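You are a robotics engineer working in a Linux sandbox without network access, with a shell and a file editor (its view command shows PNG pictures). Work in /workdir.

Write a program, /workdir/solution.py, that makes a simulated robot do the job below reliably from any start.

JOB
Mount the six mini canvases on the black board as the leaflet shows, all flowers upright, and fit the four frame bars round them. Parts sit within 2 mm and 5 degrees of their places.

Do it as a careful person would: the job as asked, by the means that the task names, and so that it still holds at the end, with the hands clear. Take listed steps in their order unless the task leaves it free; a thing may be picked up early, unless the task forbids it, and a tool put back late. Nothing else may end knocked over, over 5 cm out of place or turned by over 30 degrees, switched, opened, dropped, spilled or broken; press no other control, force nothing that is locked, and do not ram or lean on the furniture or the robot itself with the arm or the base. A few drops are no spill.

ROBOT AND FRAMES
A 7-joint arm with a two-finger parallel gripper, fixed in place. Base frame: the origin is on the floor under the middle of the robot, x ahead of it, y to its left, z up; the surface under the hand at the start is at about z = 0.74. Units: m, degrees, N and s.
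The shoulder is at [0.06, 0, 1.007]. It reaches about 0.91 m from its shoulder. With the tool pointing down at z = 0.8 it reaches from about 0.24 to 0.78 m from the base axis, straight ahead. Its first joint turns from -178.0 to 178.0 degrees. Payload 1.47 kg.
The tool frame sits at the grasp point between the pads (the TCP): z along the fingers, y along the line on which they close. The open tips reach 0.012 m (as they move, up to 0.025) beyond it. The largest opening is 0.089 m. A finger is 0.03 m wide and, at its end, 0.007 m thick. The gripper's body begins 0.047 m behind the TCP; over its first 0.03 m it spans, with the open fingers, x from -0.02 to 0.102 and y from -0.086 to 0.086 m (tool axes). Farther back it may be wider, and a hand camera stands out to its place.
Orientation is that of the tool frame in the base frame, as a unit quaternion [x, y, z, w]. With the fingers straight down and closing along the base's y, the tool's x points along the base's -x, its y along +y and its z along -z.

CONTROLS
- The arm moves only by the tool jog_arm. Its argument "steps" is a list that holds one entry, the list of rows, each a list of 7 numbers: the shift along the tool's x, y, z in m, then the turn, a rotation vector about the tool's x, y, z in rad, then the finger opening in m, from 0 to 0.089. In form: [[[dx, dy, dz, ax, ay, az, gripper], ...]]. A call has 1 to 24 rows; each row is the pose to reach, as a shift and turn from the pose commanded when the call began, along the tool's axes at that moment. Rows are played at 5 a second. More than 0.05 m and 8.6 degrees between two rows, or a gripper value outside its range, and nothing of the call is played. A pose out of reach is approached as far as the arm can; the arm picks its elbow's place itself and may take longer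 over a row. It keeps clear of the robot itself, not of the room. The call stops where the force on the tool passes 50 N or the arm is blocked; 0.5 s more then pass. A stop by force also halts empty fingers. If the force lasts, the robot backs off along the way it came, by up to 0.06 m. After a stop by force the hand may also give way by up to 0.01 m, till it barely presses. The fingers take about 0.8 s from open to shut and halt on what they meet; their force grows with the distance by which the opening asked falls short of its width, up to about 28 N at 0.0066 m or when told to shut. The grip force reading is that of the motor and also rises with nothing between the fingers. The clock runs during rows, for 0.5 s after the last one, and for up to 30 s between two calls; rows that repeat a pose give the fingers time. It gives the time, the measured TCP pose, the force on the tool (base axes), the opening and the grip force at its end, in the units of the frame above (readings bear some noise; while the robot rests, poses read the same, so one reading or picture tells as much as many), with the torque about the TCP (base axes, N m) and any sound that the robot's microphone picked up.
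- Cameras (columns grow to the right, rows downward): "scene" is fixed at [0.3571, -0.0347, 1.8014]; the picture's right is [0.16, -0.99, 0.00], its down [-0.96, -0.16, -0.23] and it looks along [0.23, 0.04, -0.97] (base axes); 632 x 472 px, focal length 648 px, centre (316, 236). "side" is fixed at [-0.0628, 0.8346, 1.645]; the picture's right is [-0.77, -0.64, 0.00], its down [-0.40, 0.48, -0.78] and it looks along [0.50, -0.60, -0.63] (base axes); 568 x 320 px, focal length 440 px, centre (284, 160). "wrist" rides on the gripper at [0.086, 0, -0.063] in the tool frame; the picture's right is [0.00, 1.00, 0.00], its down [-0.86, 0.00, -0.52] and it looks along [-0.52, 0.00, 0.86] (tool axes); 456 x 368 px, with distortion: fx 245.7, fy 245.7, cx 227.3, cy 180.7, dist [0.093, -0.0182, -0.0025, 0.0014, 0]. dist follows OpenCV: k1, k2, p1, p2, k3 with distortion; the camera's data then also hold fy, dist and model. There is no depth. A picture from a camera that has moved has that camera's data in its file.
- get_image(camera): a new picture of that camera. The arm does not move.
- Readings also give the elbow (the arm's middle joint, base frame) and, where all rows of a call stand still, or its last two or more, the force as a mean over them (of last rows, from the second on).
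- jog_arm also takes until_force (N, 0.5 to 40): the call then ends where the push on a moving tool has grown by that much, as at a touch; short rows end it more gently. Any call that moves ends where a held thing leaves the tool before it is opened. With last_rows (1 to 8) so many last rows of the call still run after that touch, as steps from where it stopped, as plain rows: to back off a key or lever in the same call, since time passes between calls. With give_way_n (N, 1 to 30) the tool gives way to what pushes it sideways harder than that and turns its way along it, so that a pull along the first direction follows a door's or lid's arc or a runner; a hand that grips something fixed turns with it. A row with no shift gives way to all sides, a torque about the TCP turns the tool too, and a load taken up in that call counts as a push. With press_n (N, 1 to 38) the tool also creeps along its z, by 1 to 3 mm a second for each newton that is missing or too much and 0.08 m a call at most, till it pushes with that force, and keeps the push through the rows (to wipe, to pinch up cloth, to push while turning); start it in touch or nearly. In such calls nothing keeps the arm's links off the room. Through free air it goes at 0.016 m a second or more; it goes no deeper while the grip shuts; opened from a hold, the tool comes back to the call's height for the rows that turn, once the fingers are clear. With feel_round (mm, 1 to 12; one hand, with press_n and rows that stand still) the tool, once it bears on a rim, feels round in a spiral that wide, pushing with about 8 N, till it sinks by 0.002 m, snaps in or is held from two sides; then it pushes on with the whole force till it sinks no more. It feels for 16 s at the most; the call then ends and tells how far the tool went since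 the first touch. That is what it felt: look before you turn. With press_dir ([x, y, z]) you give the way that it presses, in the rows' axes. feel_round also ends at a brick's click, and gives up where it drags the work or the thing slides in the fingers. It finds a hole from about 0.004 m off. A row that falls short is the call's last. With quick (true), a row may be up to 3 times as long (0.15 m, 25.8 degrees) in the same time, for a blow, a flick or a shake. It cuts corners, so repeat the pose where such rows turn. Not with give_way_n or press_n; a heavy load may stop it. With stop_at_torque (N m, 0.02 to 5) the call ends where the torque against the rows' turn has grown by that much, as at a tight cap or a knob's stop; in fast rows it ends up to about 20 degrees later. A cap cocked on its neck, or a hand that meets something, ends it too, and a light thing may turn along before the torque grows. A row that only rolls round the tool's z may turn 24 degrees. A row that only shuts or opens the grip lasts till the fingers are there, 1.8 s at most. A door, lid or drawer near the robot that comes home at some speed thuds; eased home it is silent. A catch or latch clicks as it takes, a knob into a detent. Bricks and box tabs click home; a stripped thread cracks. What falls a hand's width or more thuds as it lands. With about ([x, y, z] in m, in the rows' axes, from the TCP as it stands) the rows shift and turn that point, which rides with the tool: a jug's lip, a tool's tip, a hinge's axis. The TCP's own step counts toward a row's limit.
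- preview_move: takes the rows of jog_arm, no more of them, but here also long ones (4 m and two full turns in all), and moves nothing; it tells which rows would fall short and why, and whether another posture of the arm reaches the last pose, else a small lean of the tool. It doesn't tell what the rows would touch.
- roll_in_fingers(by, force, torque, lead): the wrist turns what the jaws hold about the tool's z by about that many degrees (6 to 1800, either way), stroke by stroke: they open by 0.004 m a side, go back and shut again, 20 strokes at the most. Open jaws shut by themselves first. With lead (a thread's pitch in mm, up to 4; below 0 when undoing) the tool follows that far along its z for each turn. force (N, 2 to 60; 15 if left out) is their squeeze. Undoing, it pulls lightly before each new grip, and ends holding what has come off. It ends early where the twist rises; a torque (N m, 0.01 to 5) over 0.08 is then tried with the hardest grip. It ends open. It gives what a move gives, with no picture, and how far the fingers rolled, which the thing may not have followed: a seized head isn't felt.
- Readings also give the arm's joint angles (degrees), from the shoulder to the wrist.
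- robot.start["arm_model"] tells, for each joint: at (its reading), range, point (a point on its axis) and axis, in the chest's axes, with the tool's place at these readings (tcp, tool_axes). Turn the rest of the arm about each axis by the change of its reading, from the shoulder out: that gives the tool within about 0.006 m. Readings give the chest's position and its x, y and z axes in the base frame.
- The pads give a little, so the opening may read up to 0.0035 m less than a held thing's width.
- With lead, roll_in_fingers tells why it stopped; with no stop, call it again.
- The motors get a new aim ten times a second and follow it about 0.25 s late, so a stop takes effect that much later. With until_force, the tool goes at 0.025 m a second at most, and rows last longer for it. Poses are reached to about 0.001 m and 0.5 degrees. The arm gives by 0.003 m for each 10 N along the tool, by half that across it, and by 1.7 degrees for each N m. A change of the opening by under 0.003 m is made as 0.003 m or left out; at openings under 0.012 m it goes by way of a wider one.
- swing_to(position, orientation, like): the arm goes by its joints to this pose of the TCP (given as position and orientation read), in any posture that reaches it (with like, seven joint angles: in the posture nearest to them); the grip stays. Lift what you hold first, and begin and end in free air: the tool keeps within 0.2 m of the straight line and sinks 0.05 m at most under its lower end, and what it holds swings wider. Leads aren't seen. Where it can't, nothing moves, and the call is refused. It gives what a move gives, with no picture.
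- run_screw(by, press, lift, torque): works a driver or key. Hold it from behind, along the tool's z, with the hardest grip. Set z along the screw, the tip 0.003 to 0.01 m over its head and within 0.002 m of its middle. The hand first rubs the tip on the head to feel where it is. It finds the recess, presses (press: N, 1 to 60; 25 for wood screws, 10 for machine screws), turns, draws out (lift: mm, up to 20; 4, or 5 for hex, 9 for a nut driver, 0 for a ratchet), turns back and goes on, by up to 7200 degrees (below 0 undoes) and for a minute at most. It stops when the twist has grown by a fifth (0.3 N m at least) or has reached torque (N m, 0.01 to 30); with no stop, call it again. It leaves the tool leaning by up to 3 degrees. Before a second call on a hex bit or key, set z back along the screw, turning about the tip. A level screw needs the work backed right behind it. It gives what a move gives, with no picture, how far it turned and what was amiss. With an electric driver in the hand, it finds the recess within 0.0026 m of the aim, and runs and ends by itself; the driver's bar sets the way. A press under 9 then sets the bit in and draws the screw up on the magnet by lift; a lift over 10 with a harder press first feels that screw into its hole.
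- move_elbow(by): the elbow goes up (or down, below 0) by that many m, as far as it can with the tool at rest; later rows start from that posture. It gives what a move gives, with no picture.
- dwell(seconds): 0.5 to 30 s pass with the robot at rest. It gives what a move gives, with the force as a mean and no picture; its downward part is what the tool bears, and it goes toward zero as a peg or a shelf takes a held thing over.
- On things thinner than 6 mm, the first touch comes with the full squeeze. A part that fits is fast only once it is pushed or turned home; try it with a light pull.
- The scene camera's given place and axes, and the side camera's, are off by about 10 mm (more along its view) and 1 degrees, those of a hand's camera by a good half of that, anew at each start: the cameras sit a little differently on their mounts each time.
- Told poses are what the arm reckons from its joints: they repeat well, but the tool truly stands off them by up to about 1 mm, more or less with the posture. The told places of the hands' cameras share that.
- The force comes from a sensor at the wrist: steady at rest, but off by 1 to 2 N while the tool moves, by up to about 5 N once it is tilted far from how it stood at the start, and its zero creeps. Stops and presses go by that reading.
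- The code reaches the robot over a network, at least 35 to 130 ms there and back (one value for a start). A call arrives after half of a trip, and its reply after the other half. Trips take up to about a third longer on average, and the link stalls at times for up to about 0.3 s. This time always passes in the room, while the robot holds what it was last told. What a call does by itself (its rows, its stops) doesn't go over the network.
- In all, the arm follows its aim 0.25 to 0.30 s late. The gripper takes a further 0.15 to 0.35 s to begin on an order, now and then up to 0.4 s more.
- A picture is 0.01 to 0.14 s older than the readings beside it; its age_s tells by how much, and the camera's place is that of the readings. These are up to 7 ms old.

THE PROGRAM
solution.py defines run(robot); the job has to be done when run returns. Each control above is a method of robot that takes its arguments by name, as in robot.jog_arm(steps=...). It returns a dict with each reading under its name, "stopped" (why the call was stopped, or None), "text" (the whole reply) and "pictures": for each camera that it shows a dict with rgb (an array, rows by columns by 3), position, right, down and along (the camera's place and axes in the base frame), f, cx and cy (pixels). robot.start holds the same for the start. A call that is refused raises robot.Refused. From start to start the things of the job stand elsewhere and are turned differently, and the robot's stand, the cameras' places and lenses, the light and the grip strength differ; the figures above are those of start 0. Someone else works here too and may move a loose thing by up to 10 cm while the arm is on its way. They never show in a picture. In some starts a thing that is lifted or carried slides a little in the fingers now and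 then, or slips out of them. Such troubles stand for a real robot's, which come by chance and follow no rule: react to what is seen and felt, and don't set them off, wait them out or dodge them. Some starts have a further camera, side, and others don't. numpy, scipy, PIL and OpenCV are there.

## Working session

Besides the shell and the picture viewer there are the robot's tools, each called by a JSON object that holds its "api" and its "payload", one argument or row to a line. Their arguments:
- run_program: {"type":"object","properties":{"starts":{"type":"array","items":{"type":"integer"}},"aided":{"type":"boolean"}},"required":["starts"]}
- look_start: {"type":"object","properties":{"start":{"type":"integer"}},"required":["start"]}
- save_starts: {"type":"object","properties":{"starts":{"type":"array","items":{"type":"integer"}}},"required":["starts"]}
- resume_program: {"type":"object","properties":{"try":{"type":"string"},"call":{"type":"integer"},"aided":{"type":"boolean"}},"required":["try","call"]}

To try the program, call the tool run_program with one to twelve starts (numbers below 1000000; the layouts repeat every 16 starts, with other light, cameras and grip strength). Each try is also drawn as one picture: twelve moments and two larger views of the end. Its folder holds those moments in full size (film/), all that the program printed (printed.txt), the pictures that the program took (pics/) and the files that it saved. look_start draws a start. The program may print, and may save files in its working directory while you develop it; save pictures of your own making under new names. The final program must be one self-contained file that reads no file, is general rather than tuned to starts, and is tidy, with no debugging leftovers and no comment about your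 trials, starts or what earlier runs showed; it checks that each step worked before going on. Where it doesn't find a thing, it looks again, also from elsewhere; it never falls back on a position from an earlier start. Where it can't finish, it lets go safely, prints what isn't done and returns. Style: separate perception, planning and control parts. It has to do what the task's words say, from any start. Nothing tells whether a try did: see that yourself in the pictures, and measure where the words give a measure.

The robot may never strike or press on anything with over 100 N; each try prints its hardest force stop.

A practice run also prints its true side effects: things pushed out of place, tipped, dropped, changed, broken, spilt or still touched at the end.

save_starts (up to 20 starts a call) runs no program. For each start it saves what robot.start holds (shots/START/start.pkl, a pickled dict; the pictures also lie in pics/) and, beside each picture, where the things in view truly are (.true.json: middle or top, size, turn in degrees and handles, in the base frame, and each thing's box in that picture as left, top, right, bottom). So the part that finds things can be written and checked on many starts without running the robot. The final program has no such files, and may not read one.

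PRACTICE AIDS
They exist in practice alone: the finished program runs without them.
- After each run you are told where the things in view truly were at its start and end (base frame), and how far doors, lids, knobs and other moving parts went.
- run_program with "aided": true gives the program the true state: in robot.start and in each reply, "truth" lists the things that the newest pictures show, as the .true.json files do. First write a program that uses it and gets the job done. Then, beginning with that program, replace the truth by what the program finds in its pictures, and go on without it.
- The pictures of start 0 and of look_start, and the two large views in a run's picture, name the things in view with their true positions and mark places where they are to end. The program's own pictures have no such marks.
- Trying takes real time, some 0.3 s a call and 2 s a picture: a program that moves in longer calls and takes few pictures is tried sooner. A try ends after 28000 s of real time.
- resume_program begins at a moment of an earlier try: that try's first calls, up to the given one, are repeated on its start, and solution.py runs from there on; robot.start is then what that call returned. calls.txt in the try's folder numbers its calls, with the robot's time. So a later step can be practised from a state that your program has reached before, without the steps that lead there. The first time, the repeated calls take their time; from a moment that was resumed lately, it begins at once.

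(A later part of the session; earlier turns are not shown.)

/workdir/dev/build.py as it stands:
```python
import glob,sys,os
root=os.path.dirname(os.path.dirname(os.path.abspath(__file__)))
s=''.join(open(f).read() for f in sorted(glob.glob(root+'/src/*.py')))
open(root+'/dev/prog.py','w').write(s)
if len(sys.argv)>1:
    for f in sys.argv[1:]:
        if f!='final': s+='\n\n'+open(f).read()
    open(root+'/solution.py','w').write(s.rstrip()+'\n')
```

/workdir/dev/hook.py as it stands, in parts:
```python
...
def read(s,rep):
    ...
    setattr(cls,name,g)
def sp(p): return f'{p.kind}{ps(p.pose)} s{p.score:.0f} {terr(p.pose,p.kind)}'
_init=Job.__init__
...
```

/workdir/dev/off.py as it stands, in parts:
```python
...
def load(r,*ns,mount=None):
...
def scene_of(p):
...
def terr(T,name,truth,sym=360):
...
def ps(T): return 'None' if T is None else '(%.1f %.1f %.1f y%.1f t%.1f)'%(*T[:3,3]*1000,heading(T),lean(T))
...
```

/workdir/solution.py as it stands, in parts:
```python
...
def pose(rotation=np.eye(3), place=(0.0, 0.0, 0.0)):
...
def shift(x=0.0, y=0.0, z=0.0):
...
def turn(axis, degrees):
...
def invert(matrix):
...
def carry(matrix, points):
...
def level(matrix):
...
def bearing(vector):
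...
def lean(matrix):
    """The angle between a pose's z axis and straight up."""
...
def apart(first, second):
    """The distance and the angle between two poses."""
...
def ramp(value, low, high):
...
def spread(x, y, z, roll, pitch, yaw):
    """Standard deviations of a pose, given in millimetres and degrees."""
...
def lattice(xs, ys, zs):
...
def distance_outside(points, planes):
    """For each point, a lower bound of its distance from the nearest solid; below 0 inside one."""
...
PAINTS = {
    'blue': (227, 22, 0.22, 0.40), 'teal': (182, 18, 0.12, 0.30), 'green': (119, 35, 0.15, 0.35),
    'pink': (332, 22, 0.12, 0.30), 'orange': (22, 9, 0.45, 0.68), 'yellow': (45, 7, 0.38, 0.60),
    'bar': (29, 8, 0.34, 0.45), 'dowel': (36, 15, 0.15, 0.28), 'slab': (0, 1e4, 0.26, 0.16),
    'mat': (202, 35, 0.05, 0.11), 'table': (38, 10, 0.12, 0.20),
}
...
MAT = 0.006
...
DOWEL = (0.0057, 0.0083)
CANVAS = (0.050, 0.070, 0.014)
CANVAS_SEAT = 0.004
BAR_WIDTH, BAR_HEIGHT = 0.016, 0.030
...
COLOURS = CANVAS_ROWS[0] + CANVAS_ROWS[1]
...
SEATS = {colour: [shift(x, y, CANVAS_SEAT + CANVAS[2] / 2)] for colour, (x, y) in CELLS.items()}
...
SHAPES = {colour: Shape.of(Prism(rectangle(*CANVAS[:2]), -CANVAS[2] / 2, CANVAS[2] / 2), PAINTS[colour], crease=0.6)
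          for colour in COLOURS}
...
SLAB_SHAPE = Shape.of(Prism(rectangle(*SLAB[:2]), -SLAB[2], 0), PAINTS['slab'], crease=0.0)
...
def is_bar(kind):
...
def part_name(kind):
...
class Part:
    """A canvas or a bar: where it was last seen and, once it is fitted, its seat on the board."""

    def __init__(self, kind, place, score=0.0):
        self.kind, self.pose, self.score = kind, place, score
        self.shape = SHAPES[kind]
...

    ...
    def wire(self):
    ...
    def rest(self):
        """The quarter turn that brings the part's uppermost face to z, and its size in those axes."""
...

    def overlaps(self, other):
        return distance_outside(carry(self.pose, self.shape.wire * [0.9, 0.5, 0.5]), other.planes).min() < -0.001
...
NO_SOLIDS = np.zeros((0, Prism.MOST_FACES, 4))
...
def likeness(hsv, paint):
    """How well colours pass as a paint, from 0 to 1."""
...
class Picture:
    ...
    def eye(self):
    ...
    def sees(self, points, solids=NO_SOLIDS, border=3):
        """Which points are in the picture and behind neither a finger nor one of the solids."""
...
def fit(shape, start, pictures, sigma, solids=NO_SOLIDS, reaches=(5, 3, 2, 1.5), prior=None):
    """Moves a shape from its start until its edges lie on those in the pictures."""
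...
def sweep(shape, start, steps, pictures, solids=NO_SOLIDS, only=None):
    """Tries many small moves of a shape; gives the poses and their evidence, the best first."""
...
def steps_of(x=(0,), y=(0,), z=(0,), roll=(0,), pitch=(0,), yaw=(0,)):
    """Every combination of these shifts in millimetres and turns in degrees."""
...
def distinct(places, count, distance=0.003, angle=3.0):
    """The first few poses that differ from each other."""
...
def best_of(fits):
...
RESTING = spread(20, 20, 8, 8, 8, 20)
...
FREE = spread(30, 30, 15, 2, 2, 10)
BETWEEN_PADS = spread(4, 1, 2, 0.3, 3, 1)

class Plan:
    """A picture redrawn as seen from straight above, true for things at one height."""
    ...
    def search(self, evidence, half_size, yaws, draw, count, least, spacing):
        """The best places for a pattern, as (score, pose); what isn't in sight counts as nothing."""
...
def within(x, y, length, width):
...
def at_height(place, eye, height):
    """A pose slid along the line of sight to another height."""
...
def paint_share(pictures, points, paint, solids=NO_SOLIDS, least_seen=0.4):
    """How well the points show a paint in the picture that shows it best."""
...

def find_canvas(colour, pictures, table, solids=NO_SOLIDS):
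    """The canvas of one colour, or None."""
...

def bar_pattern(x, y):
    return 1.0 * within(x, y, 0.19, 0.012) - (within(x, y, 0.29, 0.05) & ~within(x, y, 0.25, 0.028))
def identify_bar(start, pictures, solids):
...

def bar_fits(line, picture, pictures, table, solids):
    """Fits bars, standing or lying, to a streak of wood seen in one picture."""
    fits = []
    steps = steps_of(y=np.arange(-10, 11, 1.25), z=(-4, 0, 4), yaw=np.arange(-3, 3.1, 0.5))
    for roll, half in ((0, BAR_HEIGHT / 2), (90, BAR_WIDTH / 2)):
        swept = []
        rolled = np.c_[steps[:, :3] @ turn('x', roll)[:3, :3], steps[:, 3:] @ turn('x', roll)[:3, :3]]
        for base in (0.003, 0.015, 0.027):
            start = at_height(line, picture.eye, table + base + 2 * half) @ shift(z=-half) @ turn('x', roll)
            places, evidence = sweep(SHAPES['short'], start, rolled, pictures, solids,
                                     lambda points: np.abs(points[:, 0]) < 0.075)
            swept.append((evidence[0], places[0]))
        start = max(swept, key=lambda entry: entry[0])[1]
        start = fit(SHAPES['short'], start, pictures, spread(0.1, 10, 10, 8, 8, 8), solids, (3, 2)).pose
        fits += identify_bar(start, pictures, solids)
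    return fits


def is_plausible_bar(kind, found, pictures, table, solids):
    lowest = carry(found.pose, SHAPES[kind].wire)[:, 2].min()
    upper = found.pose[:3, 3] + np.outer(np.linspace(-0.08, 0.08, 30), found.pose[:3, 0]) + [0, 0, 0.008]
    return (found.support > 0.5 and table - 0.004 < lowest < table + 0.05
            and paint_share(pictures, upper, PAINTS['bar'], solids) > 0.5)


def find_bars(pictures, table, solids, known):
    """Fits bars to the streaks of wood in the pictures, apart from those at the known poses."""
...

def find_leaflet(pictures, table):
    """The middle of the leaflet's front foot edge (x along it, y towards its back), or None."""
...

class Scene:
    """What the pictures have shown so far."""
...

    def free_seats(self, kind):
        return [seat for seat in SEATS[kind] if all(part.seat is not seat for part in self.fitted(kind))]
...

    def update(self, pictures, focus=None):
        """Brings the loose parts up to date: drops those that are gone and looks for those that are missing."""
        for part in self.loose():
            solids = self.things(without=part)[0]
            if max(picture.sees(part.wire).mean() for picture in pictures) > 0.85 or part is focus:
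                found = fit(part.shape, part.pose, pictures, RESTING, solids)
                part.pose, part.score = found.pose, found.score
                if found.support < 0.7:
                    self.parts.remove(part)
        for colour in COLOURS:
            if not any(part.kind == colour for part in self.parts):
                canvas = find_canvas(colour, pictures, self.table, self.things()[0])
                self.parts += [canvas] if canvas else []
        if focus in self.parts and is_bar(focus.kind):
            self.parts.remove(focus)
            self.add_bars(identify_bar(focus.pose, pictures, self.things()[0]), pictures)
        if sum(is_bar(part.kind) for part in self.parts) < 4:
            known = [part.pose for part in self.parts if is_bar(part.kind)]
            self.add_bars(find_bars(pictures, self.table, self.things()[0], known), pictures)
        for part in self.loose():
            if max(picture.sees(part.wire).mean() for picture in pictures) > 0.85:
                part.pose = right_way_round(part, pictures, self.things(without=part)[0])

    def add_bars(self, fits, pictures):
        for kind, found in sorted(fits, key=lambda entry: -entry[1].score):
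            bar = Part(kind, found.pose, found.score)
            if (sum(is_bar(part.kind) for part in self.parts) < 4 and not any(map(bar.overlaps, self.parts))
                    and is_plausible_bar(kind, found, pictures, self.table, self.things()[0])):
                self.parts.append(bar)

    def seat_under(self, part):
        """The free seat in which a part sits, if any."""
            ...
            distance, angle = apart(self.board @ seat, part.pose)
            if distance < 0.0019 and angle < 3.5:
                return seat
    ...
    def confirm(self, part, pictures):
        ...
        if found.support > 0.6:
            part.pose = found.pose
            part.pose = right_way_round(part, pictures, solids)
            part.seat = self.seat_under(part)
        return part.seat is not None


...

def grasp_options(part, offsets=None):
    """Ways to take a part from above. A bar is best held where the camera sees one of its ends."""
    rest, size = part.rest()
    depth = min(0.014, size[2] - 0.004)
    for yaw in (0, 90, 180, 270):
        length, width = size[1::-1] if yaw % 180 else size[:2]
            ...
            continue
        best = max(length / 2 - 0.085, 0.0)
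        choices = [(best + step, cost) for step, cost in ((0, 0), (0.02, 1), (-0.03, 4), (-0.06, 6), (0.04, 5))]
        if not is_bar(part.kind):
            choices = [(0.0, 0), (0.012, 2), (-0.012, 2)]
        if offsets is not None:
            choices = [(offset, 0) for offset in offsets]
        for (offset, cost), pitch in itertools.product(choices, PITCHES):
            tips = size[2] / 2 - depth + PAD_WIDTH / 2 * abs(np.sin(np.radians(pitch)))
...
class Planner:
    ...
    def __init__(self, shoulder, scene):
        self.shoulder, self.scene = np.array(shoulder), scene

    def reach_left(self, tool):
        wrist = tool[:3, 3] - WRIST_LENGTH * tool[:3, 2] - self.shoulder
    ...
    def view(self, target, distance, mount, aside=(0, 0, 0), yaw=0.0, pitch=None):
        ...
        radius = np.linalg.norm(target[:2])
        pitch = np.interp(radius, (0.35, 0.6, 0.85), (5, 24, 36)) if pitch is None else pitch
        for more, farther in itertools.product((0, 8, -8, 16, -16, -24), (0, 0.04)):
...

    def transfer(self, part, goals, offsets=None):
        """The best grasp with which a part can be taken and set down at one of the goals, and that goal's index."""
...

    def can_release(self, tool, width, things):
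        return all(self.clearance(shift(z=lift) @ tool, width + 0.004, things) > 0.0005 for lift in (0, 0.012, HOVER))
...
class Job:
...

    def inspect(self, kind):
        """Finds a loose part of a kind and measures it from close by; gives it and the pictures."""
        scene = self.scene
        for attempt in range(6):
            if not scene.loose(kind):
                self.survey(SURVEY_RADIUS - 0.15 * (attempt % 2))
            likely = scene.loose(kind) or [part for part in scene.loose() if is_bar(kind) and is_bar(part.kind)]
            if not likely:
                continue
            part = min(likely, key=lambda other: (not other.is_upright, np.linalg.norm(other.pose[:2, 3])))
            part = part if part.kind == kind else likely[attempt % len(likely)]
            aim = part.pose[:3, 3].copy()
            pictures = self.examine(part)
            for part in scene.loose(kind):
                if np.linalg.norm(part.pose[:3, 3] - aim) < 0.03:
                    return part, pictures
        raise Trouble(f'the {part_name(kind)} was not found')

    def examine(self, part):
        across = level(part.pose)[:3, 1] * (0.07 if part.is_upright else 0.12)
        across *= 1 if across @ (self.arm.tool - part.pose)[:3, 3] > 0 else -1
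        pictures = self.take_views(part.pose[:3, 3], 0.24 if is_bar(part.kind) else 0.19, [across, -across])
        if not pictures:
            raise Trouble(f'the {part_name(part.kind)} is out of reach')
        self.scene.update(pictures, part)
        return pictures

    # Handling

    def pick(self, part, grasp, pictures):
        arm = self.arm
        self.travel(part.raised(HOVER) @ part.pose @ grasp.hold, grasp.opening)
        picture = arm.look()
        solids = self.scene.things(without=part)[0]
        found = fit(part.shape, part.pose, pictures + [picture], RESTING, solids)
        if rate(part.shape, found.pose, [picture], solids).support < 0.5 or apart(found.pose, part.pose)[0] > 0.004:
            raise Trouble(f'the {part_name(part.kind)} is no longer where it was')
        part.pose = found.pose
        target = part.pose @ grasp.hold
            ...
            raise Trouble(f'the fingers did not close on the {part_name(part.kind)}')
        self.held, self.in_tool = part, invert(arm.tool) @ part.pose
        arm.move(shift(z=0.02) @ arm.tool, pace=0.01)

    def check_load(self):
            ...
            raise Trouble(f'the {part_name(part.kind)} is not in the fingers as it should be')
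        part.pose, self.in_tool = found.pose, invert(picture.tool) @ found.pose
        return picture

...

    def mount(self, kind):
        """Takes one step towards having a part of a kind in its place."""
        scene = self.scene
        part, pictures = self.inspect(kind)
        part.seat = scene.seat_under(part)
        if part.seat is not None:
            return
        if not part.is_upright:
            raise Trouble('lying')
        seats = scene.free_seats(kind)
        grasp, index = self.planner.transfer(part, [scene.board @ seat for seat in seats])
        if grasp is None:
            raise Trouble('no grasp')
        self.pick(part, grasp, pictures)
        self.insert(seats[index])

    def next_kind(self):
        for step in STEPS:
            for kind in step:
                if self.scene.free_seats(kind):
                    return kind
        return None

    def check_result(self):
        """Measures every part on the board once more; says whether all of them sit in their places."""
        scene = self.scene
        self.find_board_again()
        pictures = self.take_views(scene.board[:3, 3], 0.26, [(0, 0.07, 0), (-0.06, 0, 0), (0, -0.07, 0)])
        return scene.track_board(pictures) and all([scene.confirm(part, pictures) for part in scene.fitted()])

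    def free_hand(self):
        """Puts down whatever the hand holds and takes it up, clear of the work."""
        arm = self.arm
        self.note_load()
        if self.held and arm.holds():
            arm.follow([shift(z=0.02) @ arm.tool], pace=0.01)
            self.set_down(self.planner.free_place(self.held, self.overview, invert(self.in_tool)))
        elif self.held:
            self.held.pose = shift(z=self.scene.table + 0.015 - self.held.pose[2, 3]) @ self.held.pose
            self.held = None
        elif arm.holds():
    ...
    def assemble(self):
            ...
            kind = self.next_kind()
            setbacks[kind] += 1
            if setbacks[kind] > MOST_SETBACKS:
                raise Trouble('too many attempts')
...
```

View /workdir/view/a.png

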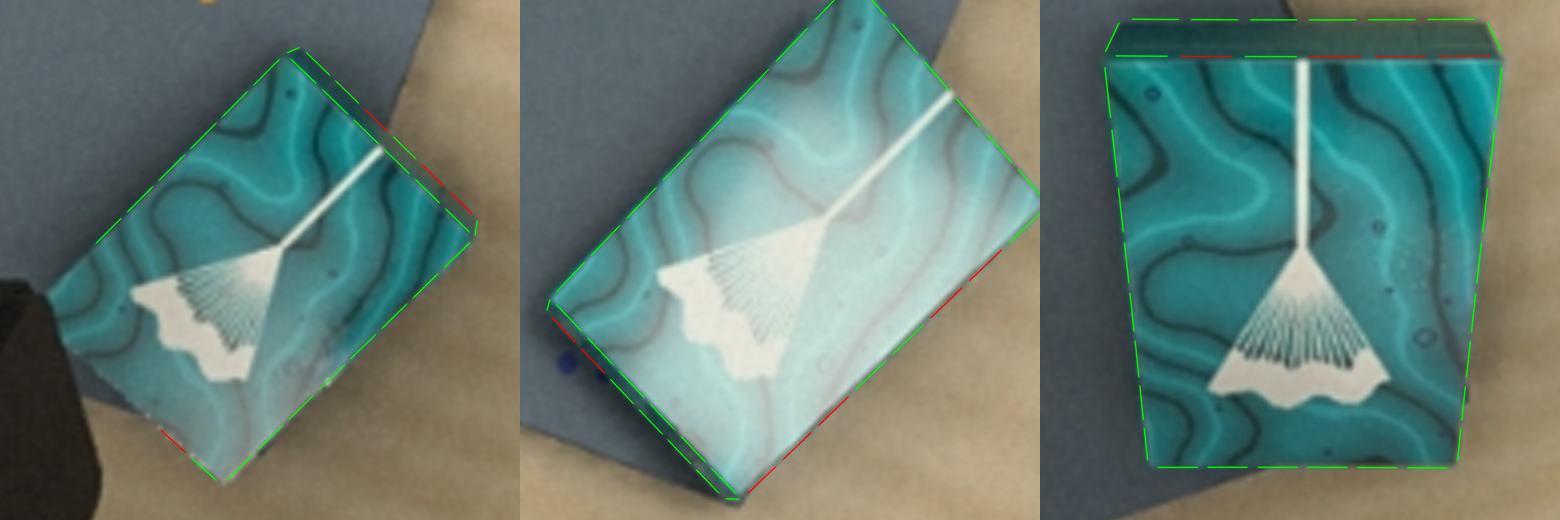

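```bash
cd /workdir
python3 - <<'E'
def sub(f,a,b,n=1):
    s=open(f).read(); assert a in s,(f,a); open(f,'w').write(s.replace(a,b))
def cut(f,a,b,new):
    s=open(f).read(); i=s.index(a); j=s.index(b,i) if b else len(s); open(f,'w').write(s[:i]+new+s[j:])
K,P,D,S,L,C,J=['src/'+x+'.py' for x in ('10_kit','20_perception','30_detection','35_scene','40_planning','50_control','60_job')]
sub(K,"CANVAS = (0.050, 0.070, 0.014)\nCANVAS_SEAT = 0.004","CANVAS = (0.0495, 0.0695, 0.0134)\nCANVAS_SEAT = 0.0038")
sub(K,"place, score=0.0):\n        self.kind, self.pose, self.score = kind, place, score","place, support=1.0):\n        self.kind, self.pose, self.support = kind, place, support")
cut(D,'def find_canvas','def bar_pattern','''def find_canvas(colour, pictures, table, solids, hints=()):
    """The canvas of one colour, lying flat or leaning on something; or None."""
    shape, paint = SHAPES[colour], PAINTS[colour]
    face = lattice(np.linspace(-0.022, 0.022, 8), np.linspace(-0.032, 0.032, 10), [CANVAS[2] / 2])

    def best_fit(starts):
        fits = [fit(shape, start, pictures, RESTING, solids) for start in starts]
        return best_of(found for found in fits if found.support > 0.5 and found.pose[2, 3] > table + 0.003
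                       and paint_share(pictures, carry(found.pose, face), paint, solids) > 0.25)

    best, guesses = best_fit(hints), []
    for picture in pictures if best.support < SURE else ():
        plan = Plan(picture, table + MAT + CANVAS[2] - 0.003, 0.002)
        matches = plan.search(likeness(plan.hsv, paint), 0.062, np.arange(0, 180, 10), canvas_pattern,
                              2, 0.2, (0.02, 0.02))
        guesses += [(score, place, picture) for score, place in matches]
    guesses.sort(key=lambda guess: -guess[0])
    steps = steps_of(np.arange(-6, 7, 1.5), np.arange(-6, 7, 1.5), (-4, 0, 4), yaw=np.arange(-7.5, 8, 2.5))
    leaning = [turn(axis, angle) for axis in 'xy' for angle in (-33, -22, -11, 11, 22, 33)]
    for tilts in ([np.eye(4)], leaning):
        if best.support >= SURE:
            break
        swept = []
        for (_, place, picture), height, tilt in itertools.product(guesses[:3], (0.017, 0.029, 0.041), tilts):
            top = at_height(place, picture.eye, table + height) @ tilt
            places, evidence = sweep(shape, top @ shift(z=-CANVAS[2] / 2), steps, pictures, solids)
            swept.append((evidence[0], places[0]))
        swept.sort(key=lambda entry: -entry[0])
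        best = best_of([best, best_fit(distinct([place for _, place in swept], 10))])
    return None if best.pose is None else Part(colour, best.pose, best.support)


''')
sub(D,"BETWEEN_PADS =","SURE = 0.86\nBETWEEN_PADS =")
cut(D,'def bar_fits','def is_plausible_bar','''def bar_fits(line, picture, pictures, table, solids):
    """Fits bars to a streak of wood seen in one picture: standing or lying first, then leaning."""
    fits = []
    steps = steps_of(y=np.arange(-10, 11, 1.25), z=(-4, 0, 4), pitch=range(-12, 13, 4), yaw=np.arange(-3, 3.1, 0.6))
    for rolls in ((0, 90), (22, 45, 68, -22, -45, -68)):
        swept = {}
        for roll, top in itertools.product(rolls, (0.021, 0.033, 0.045, 0.057)):
            rolled = turn('x', roll)
            half = np.abs(rolled[2, 1:3]) @ (BAR_WIDTH, BAR_HEIGHT) / 2
            if top > 2 * half - 0.002:
                start = at_height(line, picture.eye, table + top) @ shift(z=-half) @ rolled
                places, evidence = sweep(SHAPES['short'], start, (steps.reshape(-1, 3) @ rolled[:3, :3]).reshape(-1, 6),
                                         pictures, solids, lambda points: np.abs(points[:, 0]) < 0.075)
                swept[evidence[0]] = places[0]
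        for start in distinct([swept[evidence] for evidence in sorted(swept, reverse=True)], 3):
            start = fit(SHAPES['short'], start, pictures, spread(0.1, 10, 10, 8, 8, 8), solids, (3, 2)).pose
            fits += identify_bar(start, pictures, solids)
            if max(found.support for _, found in fits) >= SURE:
                return fits
        if len(pictures) > 4:
            break
    return fits


''')
sub(D,'''def find_leaflet''','''def mat_edge_pattern(x, y):
    return 1.0 * within(x - 0.05, y, 0.094, 0.08) - within(x + 0.03, y, 0.054, 0.08)


def find_mat_edges(pictures, table):
    """Clear stretches along the edges of the mats, as poses on top of them with x pointing inwards."""
    edges = []
    for picture in pictures:
        plan = Plan(picture, table + MAT, 0.004)
        mat = likeness(plan.hsv, PAINTS['mat']) * ramp(plan.hsv[..., 1], 0.45, 0.35)
        bare = likeness(plan.hsv, PAINTS['table'])
        edges += [place for _, place in
                  plan.search(mat - bare, 0.11, np.arange(0, 360, 6), mat_edge_pattern, 16, 1.6, (0.03, 0.025))]
    return edges


def find_leaflet''')
cut(S,'    def update(self','    def seat_under','''    def update(self, pictures, focus=None):
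        """Brings the loose parts up to date: drops those that are gone and looks for those that are missing."""
        for part in self.loose():
            if is_shown(part, pictures) or part is focus:
                part.pose, _, part.support = fit(part.shape, part.pose, pictures, RESTING, self.things(part)[0])
                if part.support < 0.7 or part is focus:
                    self.parts.remove(part)
        for colour in COLOURS:
            if not any(part.kind == colour for part in self.parts):
                hints = [focus.pose] if focus and focus.kind == colour else []
                canvas = find_canvas(colour, pictures, self.table, self.things()[0], hints)
                self.parts += [canvas] if canvas else []
        solids = self.things()[0]
        fits = identify_bar(focus.pose, pictures, solids) if focus and is_bar(focus.kind) else []
        self.add_bars([entry for entry in fits if entry[1].support >= SURE], pictures)
        if len(self.bars()) < 4:
            self.add_bars(fits + find_bars(pictures, self.table, solids, [bar.pose for bar in self.bars()]), pictures)
        for part in self.loose():
            if is_shown(part, pictures):
                part.pose = right_way_round(part, pictures, self.things(part)[0])

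    def add_bars(self, fits, pictures):
        for kind, found in sorted(fits, key=lambda entry: -entry[1].score):
            bar = Part(kind, found.pose, found.support)
            if (len(self.bars()) < 4 and not any(map(bar.overlaps, self.parts))
                    and is_plausible_bar(kind, found, pictures, self.table, self.things()[0])):
                self.parts.append(bar)

''')
sub(S,'''    def free_seats''','''    def bars(self):
        return [part for part in self.parts if is_bar(part.kind)]

    def free_seats''')
sub(S,'class Scene:','''def is_shown(part, pictures):
    """Whether nearly all of a part lies within the pictures."""
    return np.any([picture.sees(part.wire) for picture in pictures], 0).mean() > 0.9


class Scene:''')
sub(S,"if distance < 0.0019 and angle < 3.5:","if distance < 0.002 and angle < 3.5:")
sub(L,"(0.35, 0.6, 0.85), (5, 24, 36)","(0.35, 0.6, 0.85), (-4, 14, 32)")
sub(L,"def grasp_options(part, offsets=None):","def grasp_options(part):")
sub(L,"    depth = min(0.014, size[2] - 0.004)\n","    depth = min(0.014, 0.75 * size[2], 0.006 + 0.3 * size[2])\n".replace("0.75 * size[2], ",""))
sub(L,"""        if offsets is not None:
            choices = [(offset, 0) for offset in offsets]
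""","")
cut(L,"        best = max(length / 2","        for (offset, cost), pitch","""        choices = [(0.0, 0), (0.012, 2), (-0.012, 2)]
        if is_bar(part.kind):
            choices = [(length / 2 - 0.085, 0), (0.045, 1), (0.06, 3), (0.0, 4), (-0.03, 6), (-0.06, 7)]
""")
cut(L,'    def transfer(self','    def can_release','''    def transfer(self, part, goals, grasps=None):
        """The best grasp for taking a part to one of the goals, and that goal's index; or two Nones."""
        things = self.scene.things(part)
        vacant = [index for index, goal in enumerate(goals) if self.is_vacant(part, goal)]
        options = []
        for grasp in grasps or grasp_options(part):
            cost = grasp.cost + self.effort(part.pose @ grasp.hold) + self.variety * self.dice.random()
            options += [(cost + self.effort(goals[index] @ grasp.hold), index, grasp) for index in vacant]
        best = (np.inf, None, None)
        for cost, index, grasp in sorted(options, key=lambda option: option[0]):
            if cost >= best[0]:
                break
            if self.can_release(goals[index] @ grasp.hold, grasp.width, things):
                opened = self.with_opening(grasp, part, things)
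                if opened and cost + opened.cost - grasp.cost < best[0]:
                    best = (cost + opened.cost - grasp.cost, opened, index)
        return best[1:]

    def in_the_way(self, part, place, margin=0.002):
        """The loose parts that keep a part from being lowered to a place."""
        ghosts = [Part(part.kind, shift(z=lift) @ place) for lift in (0, 0.012, 0.024, 0.036)]
        return [other for other in self.scene.loose() if other is not part
                and any(ghost.distance(other) < margin for ghost in ghosts)]

    def is_vacant(self, part, place):
        return not self.in_the_way(part, place)

    def is_within_reach(self, kind, place):
        """Whether a part that stands upright can be set down at a place, by reach and by the leaflet."""
        return any(self.effort(place @ grasp.hold) + grasp.cost < 8
                   and self.is_open_air(place @ grasp.hold, grasp.width) for grasp in grasp_options(Part(kind, place)))

    def board_pull(self):
        """The shortest slide of the board towards the robot that brings its free seats within reach."""
        scene = self.scene
        for distance, aside in itertools.product((0.015, 0.03, 0.045, 0.07), (0, -25, 25)):
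            slide = shift(*carry(turn('z', bearing(scene.board[:3, 3]) + aside), (-distance, 0, 0)))
            board = shift(z=0.004) @ slide @ scene.board
            beyond = invert(shift(*slide[:3, 3] * 0.008 / distance)) @ slide @ scene.board
            if (distance_outside(carry(board, SLAB_SHAPE.wire), scene.loose_solids()).min() > 0.003 and
                    all(self.is_within_reach(kind, beyond @ seat) for kind in SEATS for seat in scene.free_seats(kind))):
                return slide
        return None

    def topple(self, part, edges):
        """How to tip a bar on to its next side: the grasp, the bar's leaning pose, and the way the hand leaves.

        The gripped end hangs over the edge of a mat, which leaves the lower finger room above the table.
        """
        rest, (_, width, height) = part.rest()
        roll = 56 if width > height else 42
        goals, ways = [], []
        for edge, yaw, sense in itertools.product(edges, (0, 180), (1, -1)):
            if sense * rest[2, 1] > -0.5 and edge[:2, 0] @ edge[:2, 3] > 0:
                pivot = edge @ shift(0.028) @ turn('z', yaw)
                goals.append(pivot @ turn('x', sense * roll) @ shift(0, sense * width / 2, height / 2) @ invert(rest))
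                ways.append(-sense * pivot[:3, 1])
        options = []
        for grasp in grasp_options(part):
            offset = carry(grasp.hold, (0, 0, 0.02))[0]
            if abs(offset) > 0.055 and lean(invert(rest) @ grasp.hold) > 179:
                options += [(self.effort(goal @ grasp.hold) + 10 * np.linalg.norm(goal[:2, 3] + 0.2 * way[:2])
                             + self.variety * self.dice.random(), grasp, goal, way) for goal, way in zip(goals, ways)
                            if offset * goal[:2, 0] @ goal[:2, 3] < 0]
        things = self.scene.things(part)
        for cost, grasp, goal, way in sorted(options, key=lambda option: option[0]):
            if (cost < np.inf and not self.in_the_way(part, goal, 0.03) and self.transfer(part, [goal], [grasp])[0]
                    and self.can_release(shift(*0.04 * way) @ goal @ grasp.hold, width, things)
                    and distance_outside(carry(goal, part.shape.wire), things[0]).min() > 0.025):
                return self.with_opening(grasp, part, things), goal, way
        return None

''')
sub(L,"        self.shoulder, self.scene = np.array(shoulder), scene\n","        self.shoulder, self.scene = np.array(shoulder), scene\n        self.variety, self.dice = 0.0, np.random.default_rng(0)\n")
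sub(K,'''    def overlaps(self''','''    def distance(self, other):
        return min(distance_outside(self.wire, other.planes).min(), distance_outside(other.wire, self.planes).min())

    def overlaps(self''')
cut(J,'    def inspect(self','    # Handling','''    def inspect(self, kind):
        """Finds a loose part of a kind and measures it from close by; gives it and the pictures."""
        scene = self.scene
        for attempt in range(6):
            if not scene.loose(kind):
                self.survey(SURVEY_RADIUS - 0.15 * (attempt % 2))
            doubtful = [bar for bar in scene.loose() if is_bar(kind) and is_bar(bar.kind)]
            if scene.loose(kind):
                part = min(scene.loose(kind), key=self.planner.urgency)
            elif doubtful:
                part = doubtful[attempt % len(doubtful)]
            else:
                continue
            part, pictures = self.examine(part)
            if part and part.kind == kind:
                return part, pictures
        raise Trouble(f'the {part_name(kind)} was not found')

    def examine(self, part):
        """Looks at a part from two sides, or four if in doubt; gives what lies there now, and the pictures."""
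        aim, pictures = level(part.pose), []
        for axis, reach in ((1, 0.07 if part.is_upright else 0.12), (0, 0.07)):
            aside = aim[:3, axis] * reach
            aside *= 1 if aside @ (self.arm.tool - aim)[:3, 3] > 0 else -1
            pictures += self.take_views(aim[:3, 3], 0.24 if is_bar(part.kind) else 0.19, [aside, -aside])
            if not pictures:
                raise Trouble(f'the {part_name(part.kind)} is out of reach')
            self.scene.update(pictures, part)
            near = [other for other in self.scene.loose() if apart(other.pose, aim)[0] < 0.03
                    and (other.kind == part.kind or is_bar(other.kind) and is_bar(part.kind))]
            if not near:
                return None, pictures
            part = min(near, key=lambda other: apart(other.pose, aim)[0])
            if part.support >= SURE and len(pictures) > 1:
                break
        return part, pictures

''')
sub(L,'''    def in_the_way(self''','''    def urgency(self, part):
        """Sorts first what lies on top of other things, then what stands upright, then what is near."""
        return part.wire[:, 2].mean() - part.rest()[1][2] / 2 < self.scene.table + 0.012, not part.is_upright, \\
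            np.linalg.norm(part.pose[:2, 3])

    def in_the_way(self''')
cut(J,'    def mount(self','    def next_kind','''    def mount(self, kind):
        """Takes one step towards having a part of a kind in its place."""
        scene = self.scene
        part, pictures = self.inspect(kind)
        part.seat = scene.seat_under(part)
        if part.seat is not None:
            return
        if not part.is_upright:
            self.topple(part, pictures)
            return
        seats = scene.free_seats(kind)
        grasp, index = self.planner.transfer(part, [scene.board @ seat for seat in seats])
        if grasp is None:
            self.make_room(part, pictures, [scene.board @ seat for seat in seats])
        else:
            self.pick(part, grasp, pictures)
            self.insert(seats[index])

    def make_room(self, part, pictures, places=()):
        """Removes what keeps a part from being taken to one of the places."""
        scene, planner = self.scene, self.planner
        if places and not any(planner.is_within_reach(part.kind, place) for place in places):
            self.pull_board()
            return
        blockers = min((planner.in_the_way(part, place, 0.015) for place in places), key=len, default=[])
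        neighbours = sorted((other for other in scene.loose() if other is not part and other.distance(part) < 0.02),
                            key=part.distance)
        self.take_overview(SURVEY_RADIUS - 0.15)
        for other in blockers + [part] + neighbours:
            if other in scene.parts and planner.transfer(other, planner.free_places(other, self.overview))[0]:
                other, pictures = self.examine(other)
                if other:
                    self.park(other, pictures)
                return
        raise Trouble(f'the {part_name(part.kind)} cannot be taken as it lies')

    def park(self, part, pictures):
        places = self.planner.free_places(part, self.overview)
        grasp, index = self.planner.transfer(part, places)
        if grasp is None:
            raise Trouble(f'the {part_name(part.kind)} cannot be moved aside')
        self.pick(part, grasp, pictures)
        self.set_down(places[index])

    def pull_board(self):
        """Slides the board a little nearer, holding it by a mounted canvas."""
        scene, arm = self.scene, self.arm
        pictures = self.find_board_again()
        slide = self.planner.board_pull()
        handles = [part for part in scene.fitted() if slide is not None and not is_bar(part.kind)]
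        for part in sorted(handles, key=lambda canvas: apart(canvas.pose, scene.board)[0]):
            grasp, _ = self.planner.transfer(part, [part.pose])
            if grasp:
                self.close_on(part, grasp, pictures)
                arm.move(slide @ arm.tool, slide @ arm.tool, pace=0.003)
                self.release()
                scene.move_board(slide @ scene.board)
                self.find_board_again()
                return
        raise Trouble('a place on the board is out of reach')

    def topple(self, part, pictures):
        """Tips a bar over by a quarter turn: it is leant on one edge, and the upper finger draws it on."""
        scene, arm = self.scene, self.arm
        plan = self.planner.topple(part, find_mat_edges(self.take_overview(), scene.table))
        if plan is None:
            self.make_room(part, pictures)
            return
        grasp, leaning, way = plan
        self.pick(part, grasp, pictures)
        goal = leaning @ invert(self.in_tool)
        self.travel(shift(z=0.02) @ goal)
        arm.settle(shift(z=0.01) @ goal, 0.0005, 0.3)
        arm.feel(shift(z=-0.006) @ goal, 3, pace=0.002)
        arm.bear_down(3)
        arm.grip(arm.opening + 0.003)
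        self.held = None
        arm.move(shift(*0.035 * way) @ arm.tool, pace=0.003)
        arm.move(shift(z=0.04) @ arm.tool, pace=0.01)
        part.pose = shift(*0.012 * way) @ leaning
        part.pose = level(part.pose @ part.rest()[0]) @ invert(part.rest()[0])

''')
sub(J,"    def pick(self, part, grasp, pictures):\n        arm = self.arm\n",'''    def pick(self, part, grasp, pictures):
        self.close_on(part, grasp, pictures)
        self.held, self.in_tool = part, invert(self.arm.tool) @ part.pose
        self.arm.move(shift(z=0.02) @ self.arm.tool, pace=0.01)

    def close_on(self, part, grasp, pictures):
        """Checks from just above that the part is still there, feels its way down and grips it."""
        arm = self.arm
''')
sub(J,'''        self.held, self.in_tool = part, invert(arm.tool) @ part.pose
        arm.move(shift(z=0.02) @ arm.tool, pace=0.01)
''','')
sub(J,"        part.pose, self.in_tool = found.pose, invert(picture.tool) @ found.pose\n","""        part.pose = found.pose
        if not is_bar(part.kind):
            part.pose = right_way_round(part, [picture], NO_SOLIDS)
        self.in_tool = invert(picture.tool) @ part.pose
""")
sub(J,"            setbacks[kind] += 1\n            if setbacks[kind] > MOST_SETBACKS:","            turn_key = (kind, len(self.scene.fitted()))\n            self.planner.variety = 1.5 * setbacks[turn_key]\n            setbacks[turn_key] += 1\n            if setbacks[turn_key] > MOST_SETBACKS:")
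s=open('dev/hook.py').read().replace("s{p.score:.0f}","s{p.support:.2f}"); open('dev/hook.py','w').write(s)
E
cd dev; python3 build.py hook.py; cat > t4.py <<'E'
from off import *
for ns in ((18,19),(21,22)):
    P=load(11,*ns); sc=scene_of(P[-1]); f=sc.loose('blue')[0]; t0=time.time(); sc.update(P,f); f=sc.loose('blue')[0]; print(ps(f.pose),f.support,terr(f.pose,'blue',P[0].truth),time.time()-t0)
P=load(11,*range(8,15)); t0=time.time(); E=find_mat_edges(P,.74); print(len(E),time.time()-t0,[ps(e) for e in E[:6]])
sc=scene_of(load(11,83)[0]); pl=Planner((.06,0,1.007),sc); t0=time.time(); b=[p for p in sc.loose() if not p.is_upright][0]
E=[shift(.5,y,.746) for y in (.22,.26,.3,.34)]
r=pl.topple(b,E); print(r and (r[0].opening,ps(r[1]),r[2],ps(r[1]@r[0].hold)),time.time()-t0)
E
python3 t4.py
```

```text
(648.9 -47.9 776.2 y-163.9 t22.3) 0.9999999999823322 [-0.1  0.1  0.2  0.1 -0.7] 3.2281787395477295
(648.9 -48.0 775.9 y-163.9 t22.2) 0.9985667000620545 [-0.1  0.  -0.1  0.1 -0.8] 3.1443467140197754
25 1.0020403861999512 ['(619.8 167.4 746.0 y90.0 t0.0)', '(647.8 167.4 746.0 y96.0 t0.0)', '(591.8 163.4 746.0 y90.0 t0.0)', '(623.6 167.4 746.0 y90.0 t0.0)', '(523.6 319.4 746.0 y-18.0 t0.0)', '(595.6 167.4 746.0 y90.0 t0.0)']
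(np.float64(0.046), '(528.0 261.8 762.9 y180.0 t34.0)', array([-0., -1.,  0.]), '(468.0 243.4 775.3 y-0.0 t124.0)') 0.03490710258483887
```

{"api": "run_program", "payload": {
  "starts": [1,9,10],
  "aided": true
}}

```text
start 1: the program ran to its end; ended at 1111 s after 796 calls; force stops 0; side effects: none; picture: runs/012_start1/film.png
truly, at the start (base frame, m): backing board middle [0.578, -0.009, 0.753], turned -170.0 degrees; blue mini canvas middle [0.669, 0.285, 0.753], turned -93.0 degrees; teal mini canvas middle [0.557, 0.183, 0.753], turned 63.0 degrees; green mini canvas middle [0.673, 0.365, 0.753], turned -95.0 degrees; yellow mini canvas middle [0.462, 0.299, 0.747], turned -103.0 degrees; orange mini canvas middle [0.573, 0.37, 0.753], turned 85.0 degrees; pink mini canvas middle [0.692, 0.199, 0.753], turned 116.0 degrees; long frame bar middle [0.541, -0.189, 0.761], turned 177.0 degrees; short frame bar middle [0.61, -0.233, 0.761], turned 179.0 degrees; long frame bar middle [0.609, -0.283, 0.761], turned -1.0 degrees; short frame bar middle [0.58, -0.327, 0.761], turned -179.0 degrees; mini canvas board middle [0.62, 0.288, 0.743], turned -93.0 degrees
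truly, at the end (base frame, m): backing board middle [0.578, -0.008, 0.753], turned -170.0 degrees; blue mini canvas middle [0.65, -0.039, 0.765], turned -170.0 degrees; teal mini canvas middle [0.585, -0.051, 0.765], turned -170.0 degrees; green mini canvas middle [0.52, -0.062, 0.765], turned -170.0 degrees; yellow mini canvas middle [0.505, 0.023, 0.765], turned -170.0 degrees; orange mini canvas middle [0.571, 0.034, 0.765], turned -170.0 degrees; pink mini canvas middle [0.636, 0.045, 0.765], turned -170.0 degrees; long frame bar middle [0.594, -0.105, 0.769], turned -170.0 degrees; short frame bar middle [0.468, -0.028, 0.769], turned 100.0 degrees; long frame bar middle [0.561, 0.088, 0.769], turned 10.0 degrees; short frame bar middle [0.366, 0.163, 0.755], turned 24.0 degrees; mini canvas board middle [0.62, 0.288, 0.743], turned -93.0 degrees; yellow towel middle [0.585, 0.536, 0.762], its own corners [[0.529, 0.58, 0.741], [0.491, 0.496, 0.768], [0.517, 0.469, 0.741], [0.725, 0.474, 0.743]], 28% lying open
Trying again: the green canvas does not seem to sit in its place.
Trying again: the short frame bar does not seem to sit in its place.
Trying again: the short frame bar did not come to rest over its place.
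Trying again: the short frame bar does not seem to sit in its place.
Trying again: the short frame bar does not seem to sit in its place.
Trying again: the short frame bar is no longer where it was.
Trying again: the long frame bar does not seem to sit in its place.
Trying again: the long frame bar does not seem to sit in its place.
Trying again: the long frame bar does not seem to sit in its place.
Trying again: the arm was stopped on its way (out of reach).
Stopped: too many attempts. Not done: short frame bar.
pics 210 cpu 127

start 9: the program ran to its end; ended at 1777 s after 1254 calls; force stops 0; side effects: none; picture: runs/012_start9/film.png
truly, at the start (base frame, m): backing board middle [0.54, 0.071, 0.753], turned -13.0 degrees; blue mini canvas middle [0.655, 0.34, 0.753], turned -90.0 degrees; teal mini canvas middle [0.555, 0.26, 0.753], turned 92.0 degrees; green mini canvas middle [0.655, 0.42, 0.753], turned -92.0 degrees; yellow mini canvas middle [0.555, 0.34, 0.753], turned -90.0 degrees; orange mini canvas middle [0.475, 0.419, 0.75], turned 82.0 degrees; pink mini canvas middle [0.655, 0.26, 0.753], turned 92.0 degrees; long frame bar middle [0.508, -0.074, 0.751], turned 174.0 degrees; short frame bar middle [0.615, -0.175, 0.761], turned -180.0 degrees; long frame bar middle [0.615, -0.225, 0.761], turned 0.0 degrees; short frame bar middle [0.615, -0.275, 0.761], turned 0.0 degrees; frame bar board middle [0.615, -0.2, 0.743], turned -90.0 degrees; red painting t-shirt middle [0.556, -0.478, 0.775], its own corners (two of the hem, then the upper outer ends) [[0.497, -0.503, 0.741], [0.547, -0.456, 0.741], [0.662, -0.489, 0.741], [0.581, -0.518, 0.741]], the middle of its top edge [0.572, -0.5, 0.817], 17% lying open
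truly, at the end (base frame, m): backing board middle [0.539, 0.072, 0.753], turned -14.0 degrees; blue mini canvas middle [0.485, 0.129, 0.765], turned -14.0 degrees; teal mini canvas middle [0.549, 0.114, 0.765], turned -14.0 degrees; green mini canvas middle [0.614, 0.098, 0.765], turned -14.0 degrees; yellow mini canvas middle [0.593, 0.015, 0.765], turned -14.0 degrees; orange mini canvas middle [0.529, 0.031, 0.765], turned -14.0 degrees; pink mini canvas middle [0.465, 0.046, 0.765], turned -14.0 degrees; long frame bar middle [0.515, -0.023, 0.769], turned 166.0 degrees; short frame bar middle [0.647, 0.046, 0.769], turned -104.0 degrees; long frame bar middle [0.562, 0.168, 0.769], turned -14.0 degrees; short frame bar middle [0.431, 0.099, 0.769], turned 76.0 degrees; float frame leaflet middle [0.88, 0.045, 0.873], turned -86.0 degrees; frame bar board middle [0.615, -0.2, 0.743], turned -90.0 degrees; mini canvas board middle [0.605, 0.34, 0.743], turned -90.0 degrees
Trying again: the pink canvas does not seem to sit in its place.
Trying again: the orange canvas does not go home.
Trying again: the orange canvas does not seem to sit in its place.
Trying again: the arm was stopped on its way (stopped in row 9: the held thing left the tool; the commanded pose is now the measured one).
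Trying again: the arm was stopped on its way (stopped in row 5: the held thing left the tool; the commanded pose is now the measured one).
Trying again: the long frame bar does not seem to sit in its place.
Trying again: the short frame bar does not seem to sit in its place.
Trying again: the arm was stopped on its way (stopped in row 5: the held thing left the tool; the commanded pose is now the measured one).
Trying again: the arm was stopped on its way (out of reach).
Trying again: the arm was stopped on its way (out of reach).
Trying again: the arm was stopped on its way (stopped in row 4: the held thing left the tool; the commanded pose is now the measured one).
Trying again: the arm was stopped on its way (stopped in row 5: the held thing left the tool; the commanded pose is now the measured one).
Trying again: the arm was stopped on its way (stopped in row 4: the held thing left the tool; the commanded pose is now the measured one).
Trying again: the long frame bar does not go home.
Trying again: the long frame bar does not seem to sit in its place.
Trying again: the long frame bar did not come to rest over its place.
Trying again: the long frame bar does not seem to sit in its place.
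Trying again: the long frame bar does not seem to sit in its place.
Trying again: the arm was stopped on its way (stopped in row 2: the held thing left the tool; the commanded pose is now the measured one).
Trying again: the long frame bar does not seem to sit in its place.
Trying again: the short frame bar does not seem to sit in its place.
Stopped: too many attempts. Not done: short frame bar.
pics 287 cpu 235

start 10: the program ran to its end; ended at 1040 s after 683 calls; force stops 0; side effects: none; picture: runs/012_start10/film.png
truly, at the start (base frame, m): backing board middle [0.68, 0.004, 0.753], turned -177.0 degrees; blue mini canvas middle [0.705, 0.29, 0.753], turned -90.0 degrees; teal mini canvas middle [0.585, 0.201, 0.753], turned -158.0 degrees; green mini canvas middle [0.705, 0.37, 0.753], turned -92.0 degrees; yellow mini canvas middle [0.613, 0.301, 0.753], turned 83.0 degrees; orange mini canvas middle [0.558, 0.384, 0.753], turned 179.0 degrees; pink mini canvas middle [0.662, 0.205, 0.753], turned -5.0 degrees; long frame bar middle [0.659, -0.189, 0.761], turned 179.0 degrees; short frame bar middle [0.658, -0.239, 0.761], turned 179.0 degrees; long frame bar middle [0.657, -0.289, 0.761], turned -1.0 degrees; short frame bar middle [0.657, -0.339, 0.761], turned -1.0 degrees; mini canvas board middle [0.655, 0.29, 0.743], turned -90.0 degrees
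truly, at the end (base frame, m): backing board middle [0.655, 0.004, 0.753], turned -176.0 degrees; blue mini canvas middle [0.725, -0.034, 0.765], turned -176.0 degrees; teal mini canvas middle [0.659, -0.038, 0.765], turned -176.0 degrees; green mini canvas middle [0.593, -0.044, 0.765], turned -176.0 degrees; yellow mini canvas middle [0.587, 0.042, 0.765], turned -176.0 degrees; orange mini canvas middle [0.652, 0.047, 0.765], turned -176.0 degrees; pink mini canvas middle [0.718, 0.052, 0.765], turned -176.0 degrees; long frame bar middle [0.663, -0.094, 0.769], turned -176.0 degrees; short frame bar middle [0.391, -0.084, 0.755], turned -12.0 degrees; long frame bar middle [0.648, 0.102, 0.769], turned 4.0 degrees; short frame bar middle [0.545, -0.004, 0.769], turned 94.0 degrees; frame bar board middle [0.658, -0.264, 0.743], turned -91.0 degrees
Trying again: the orange canvas does not seem to sit in its place.
Trying again: the yellow canvas does not seem to sit in its place.
Trying again: the short frame bar did not come to rest over its place.
Trying again: the short frame bar did not come to rest over its place.
Trying again: the short frame bar does not seem to sit in its place.
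Trying again: the short frame bar did not come to rest over its place.
Trying again: the short frame bar does not seem to sit in its place.
Trying again: the arm was stopped on its way (out of reach).
Trying again: the arm was stopped on its way (out of reach).
Trying again: the arm was stopped on its way (out of reach).
Trying again: the arm was stopped on its way (out of reach).
Stopped: too many attempts. Not done: short frame bar, short frame bar.
pics 152 cpu 137
```

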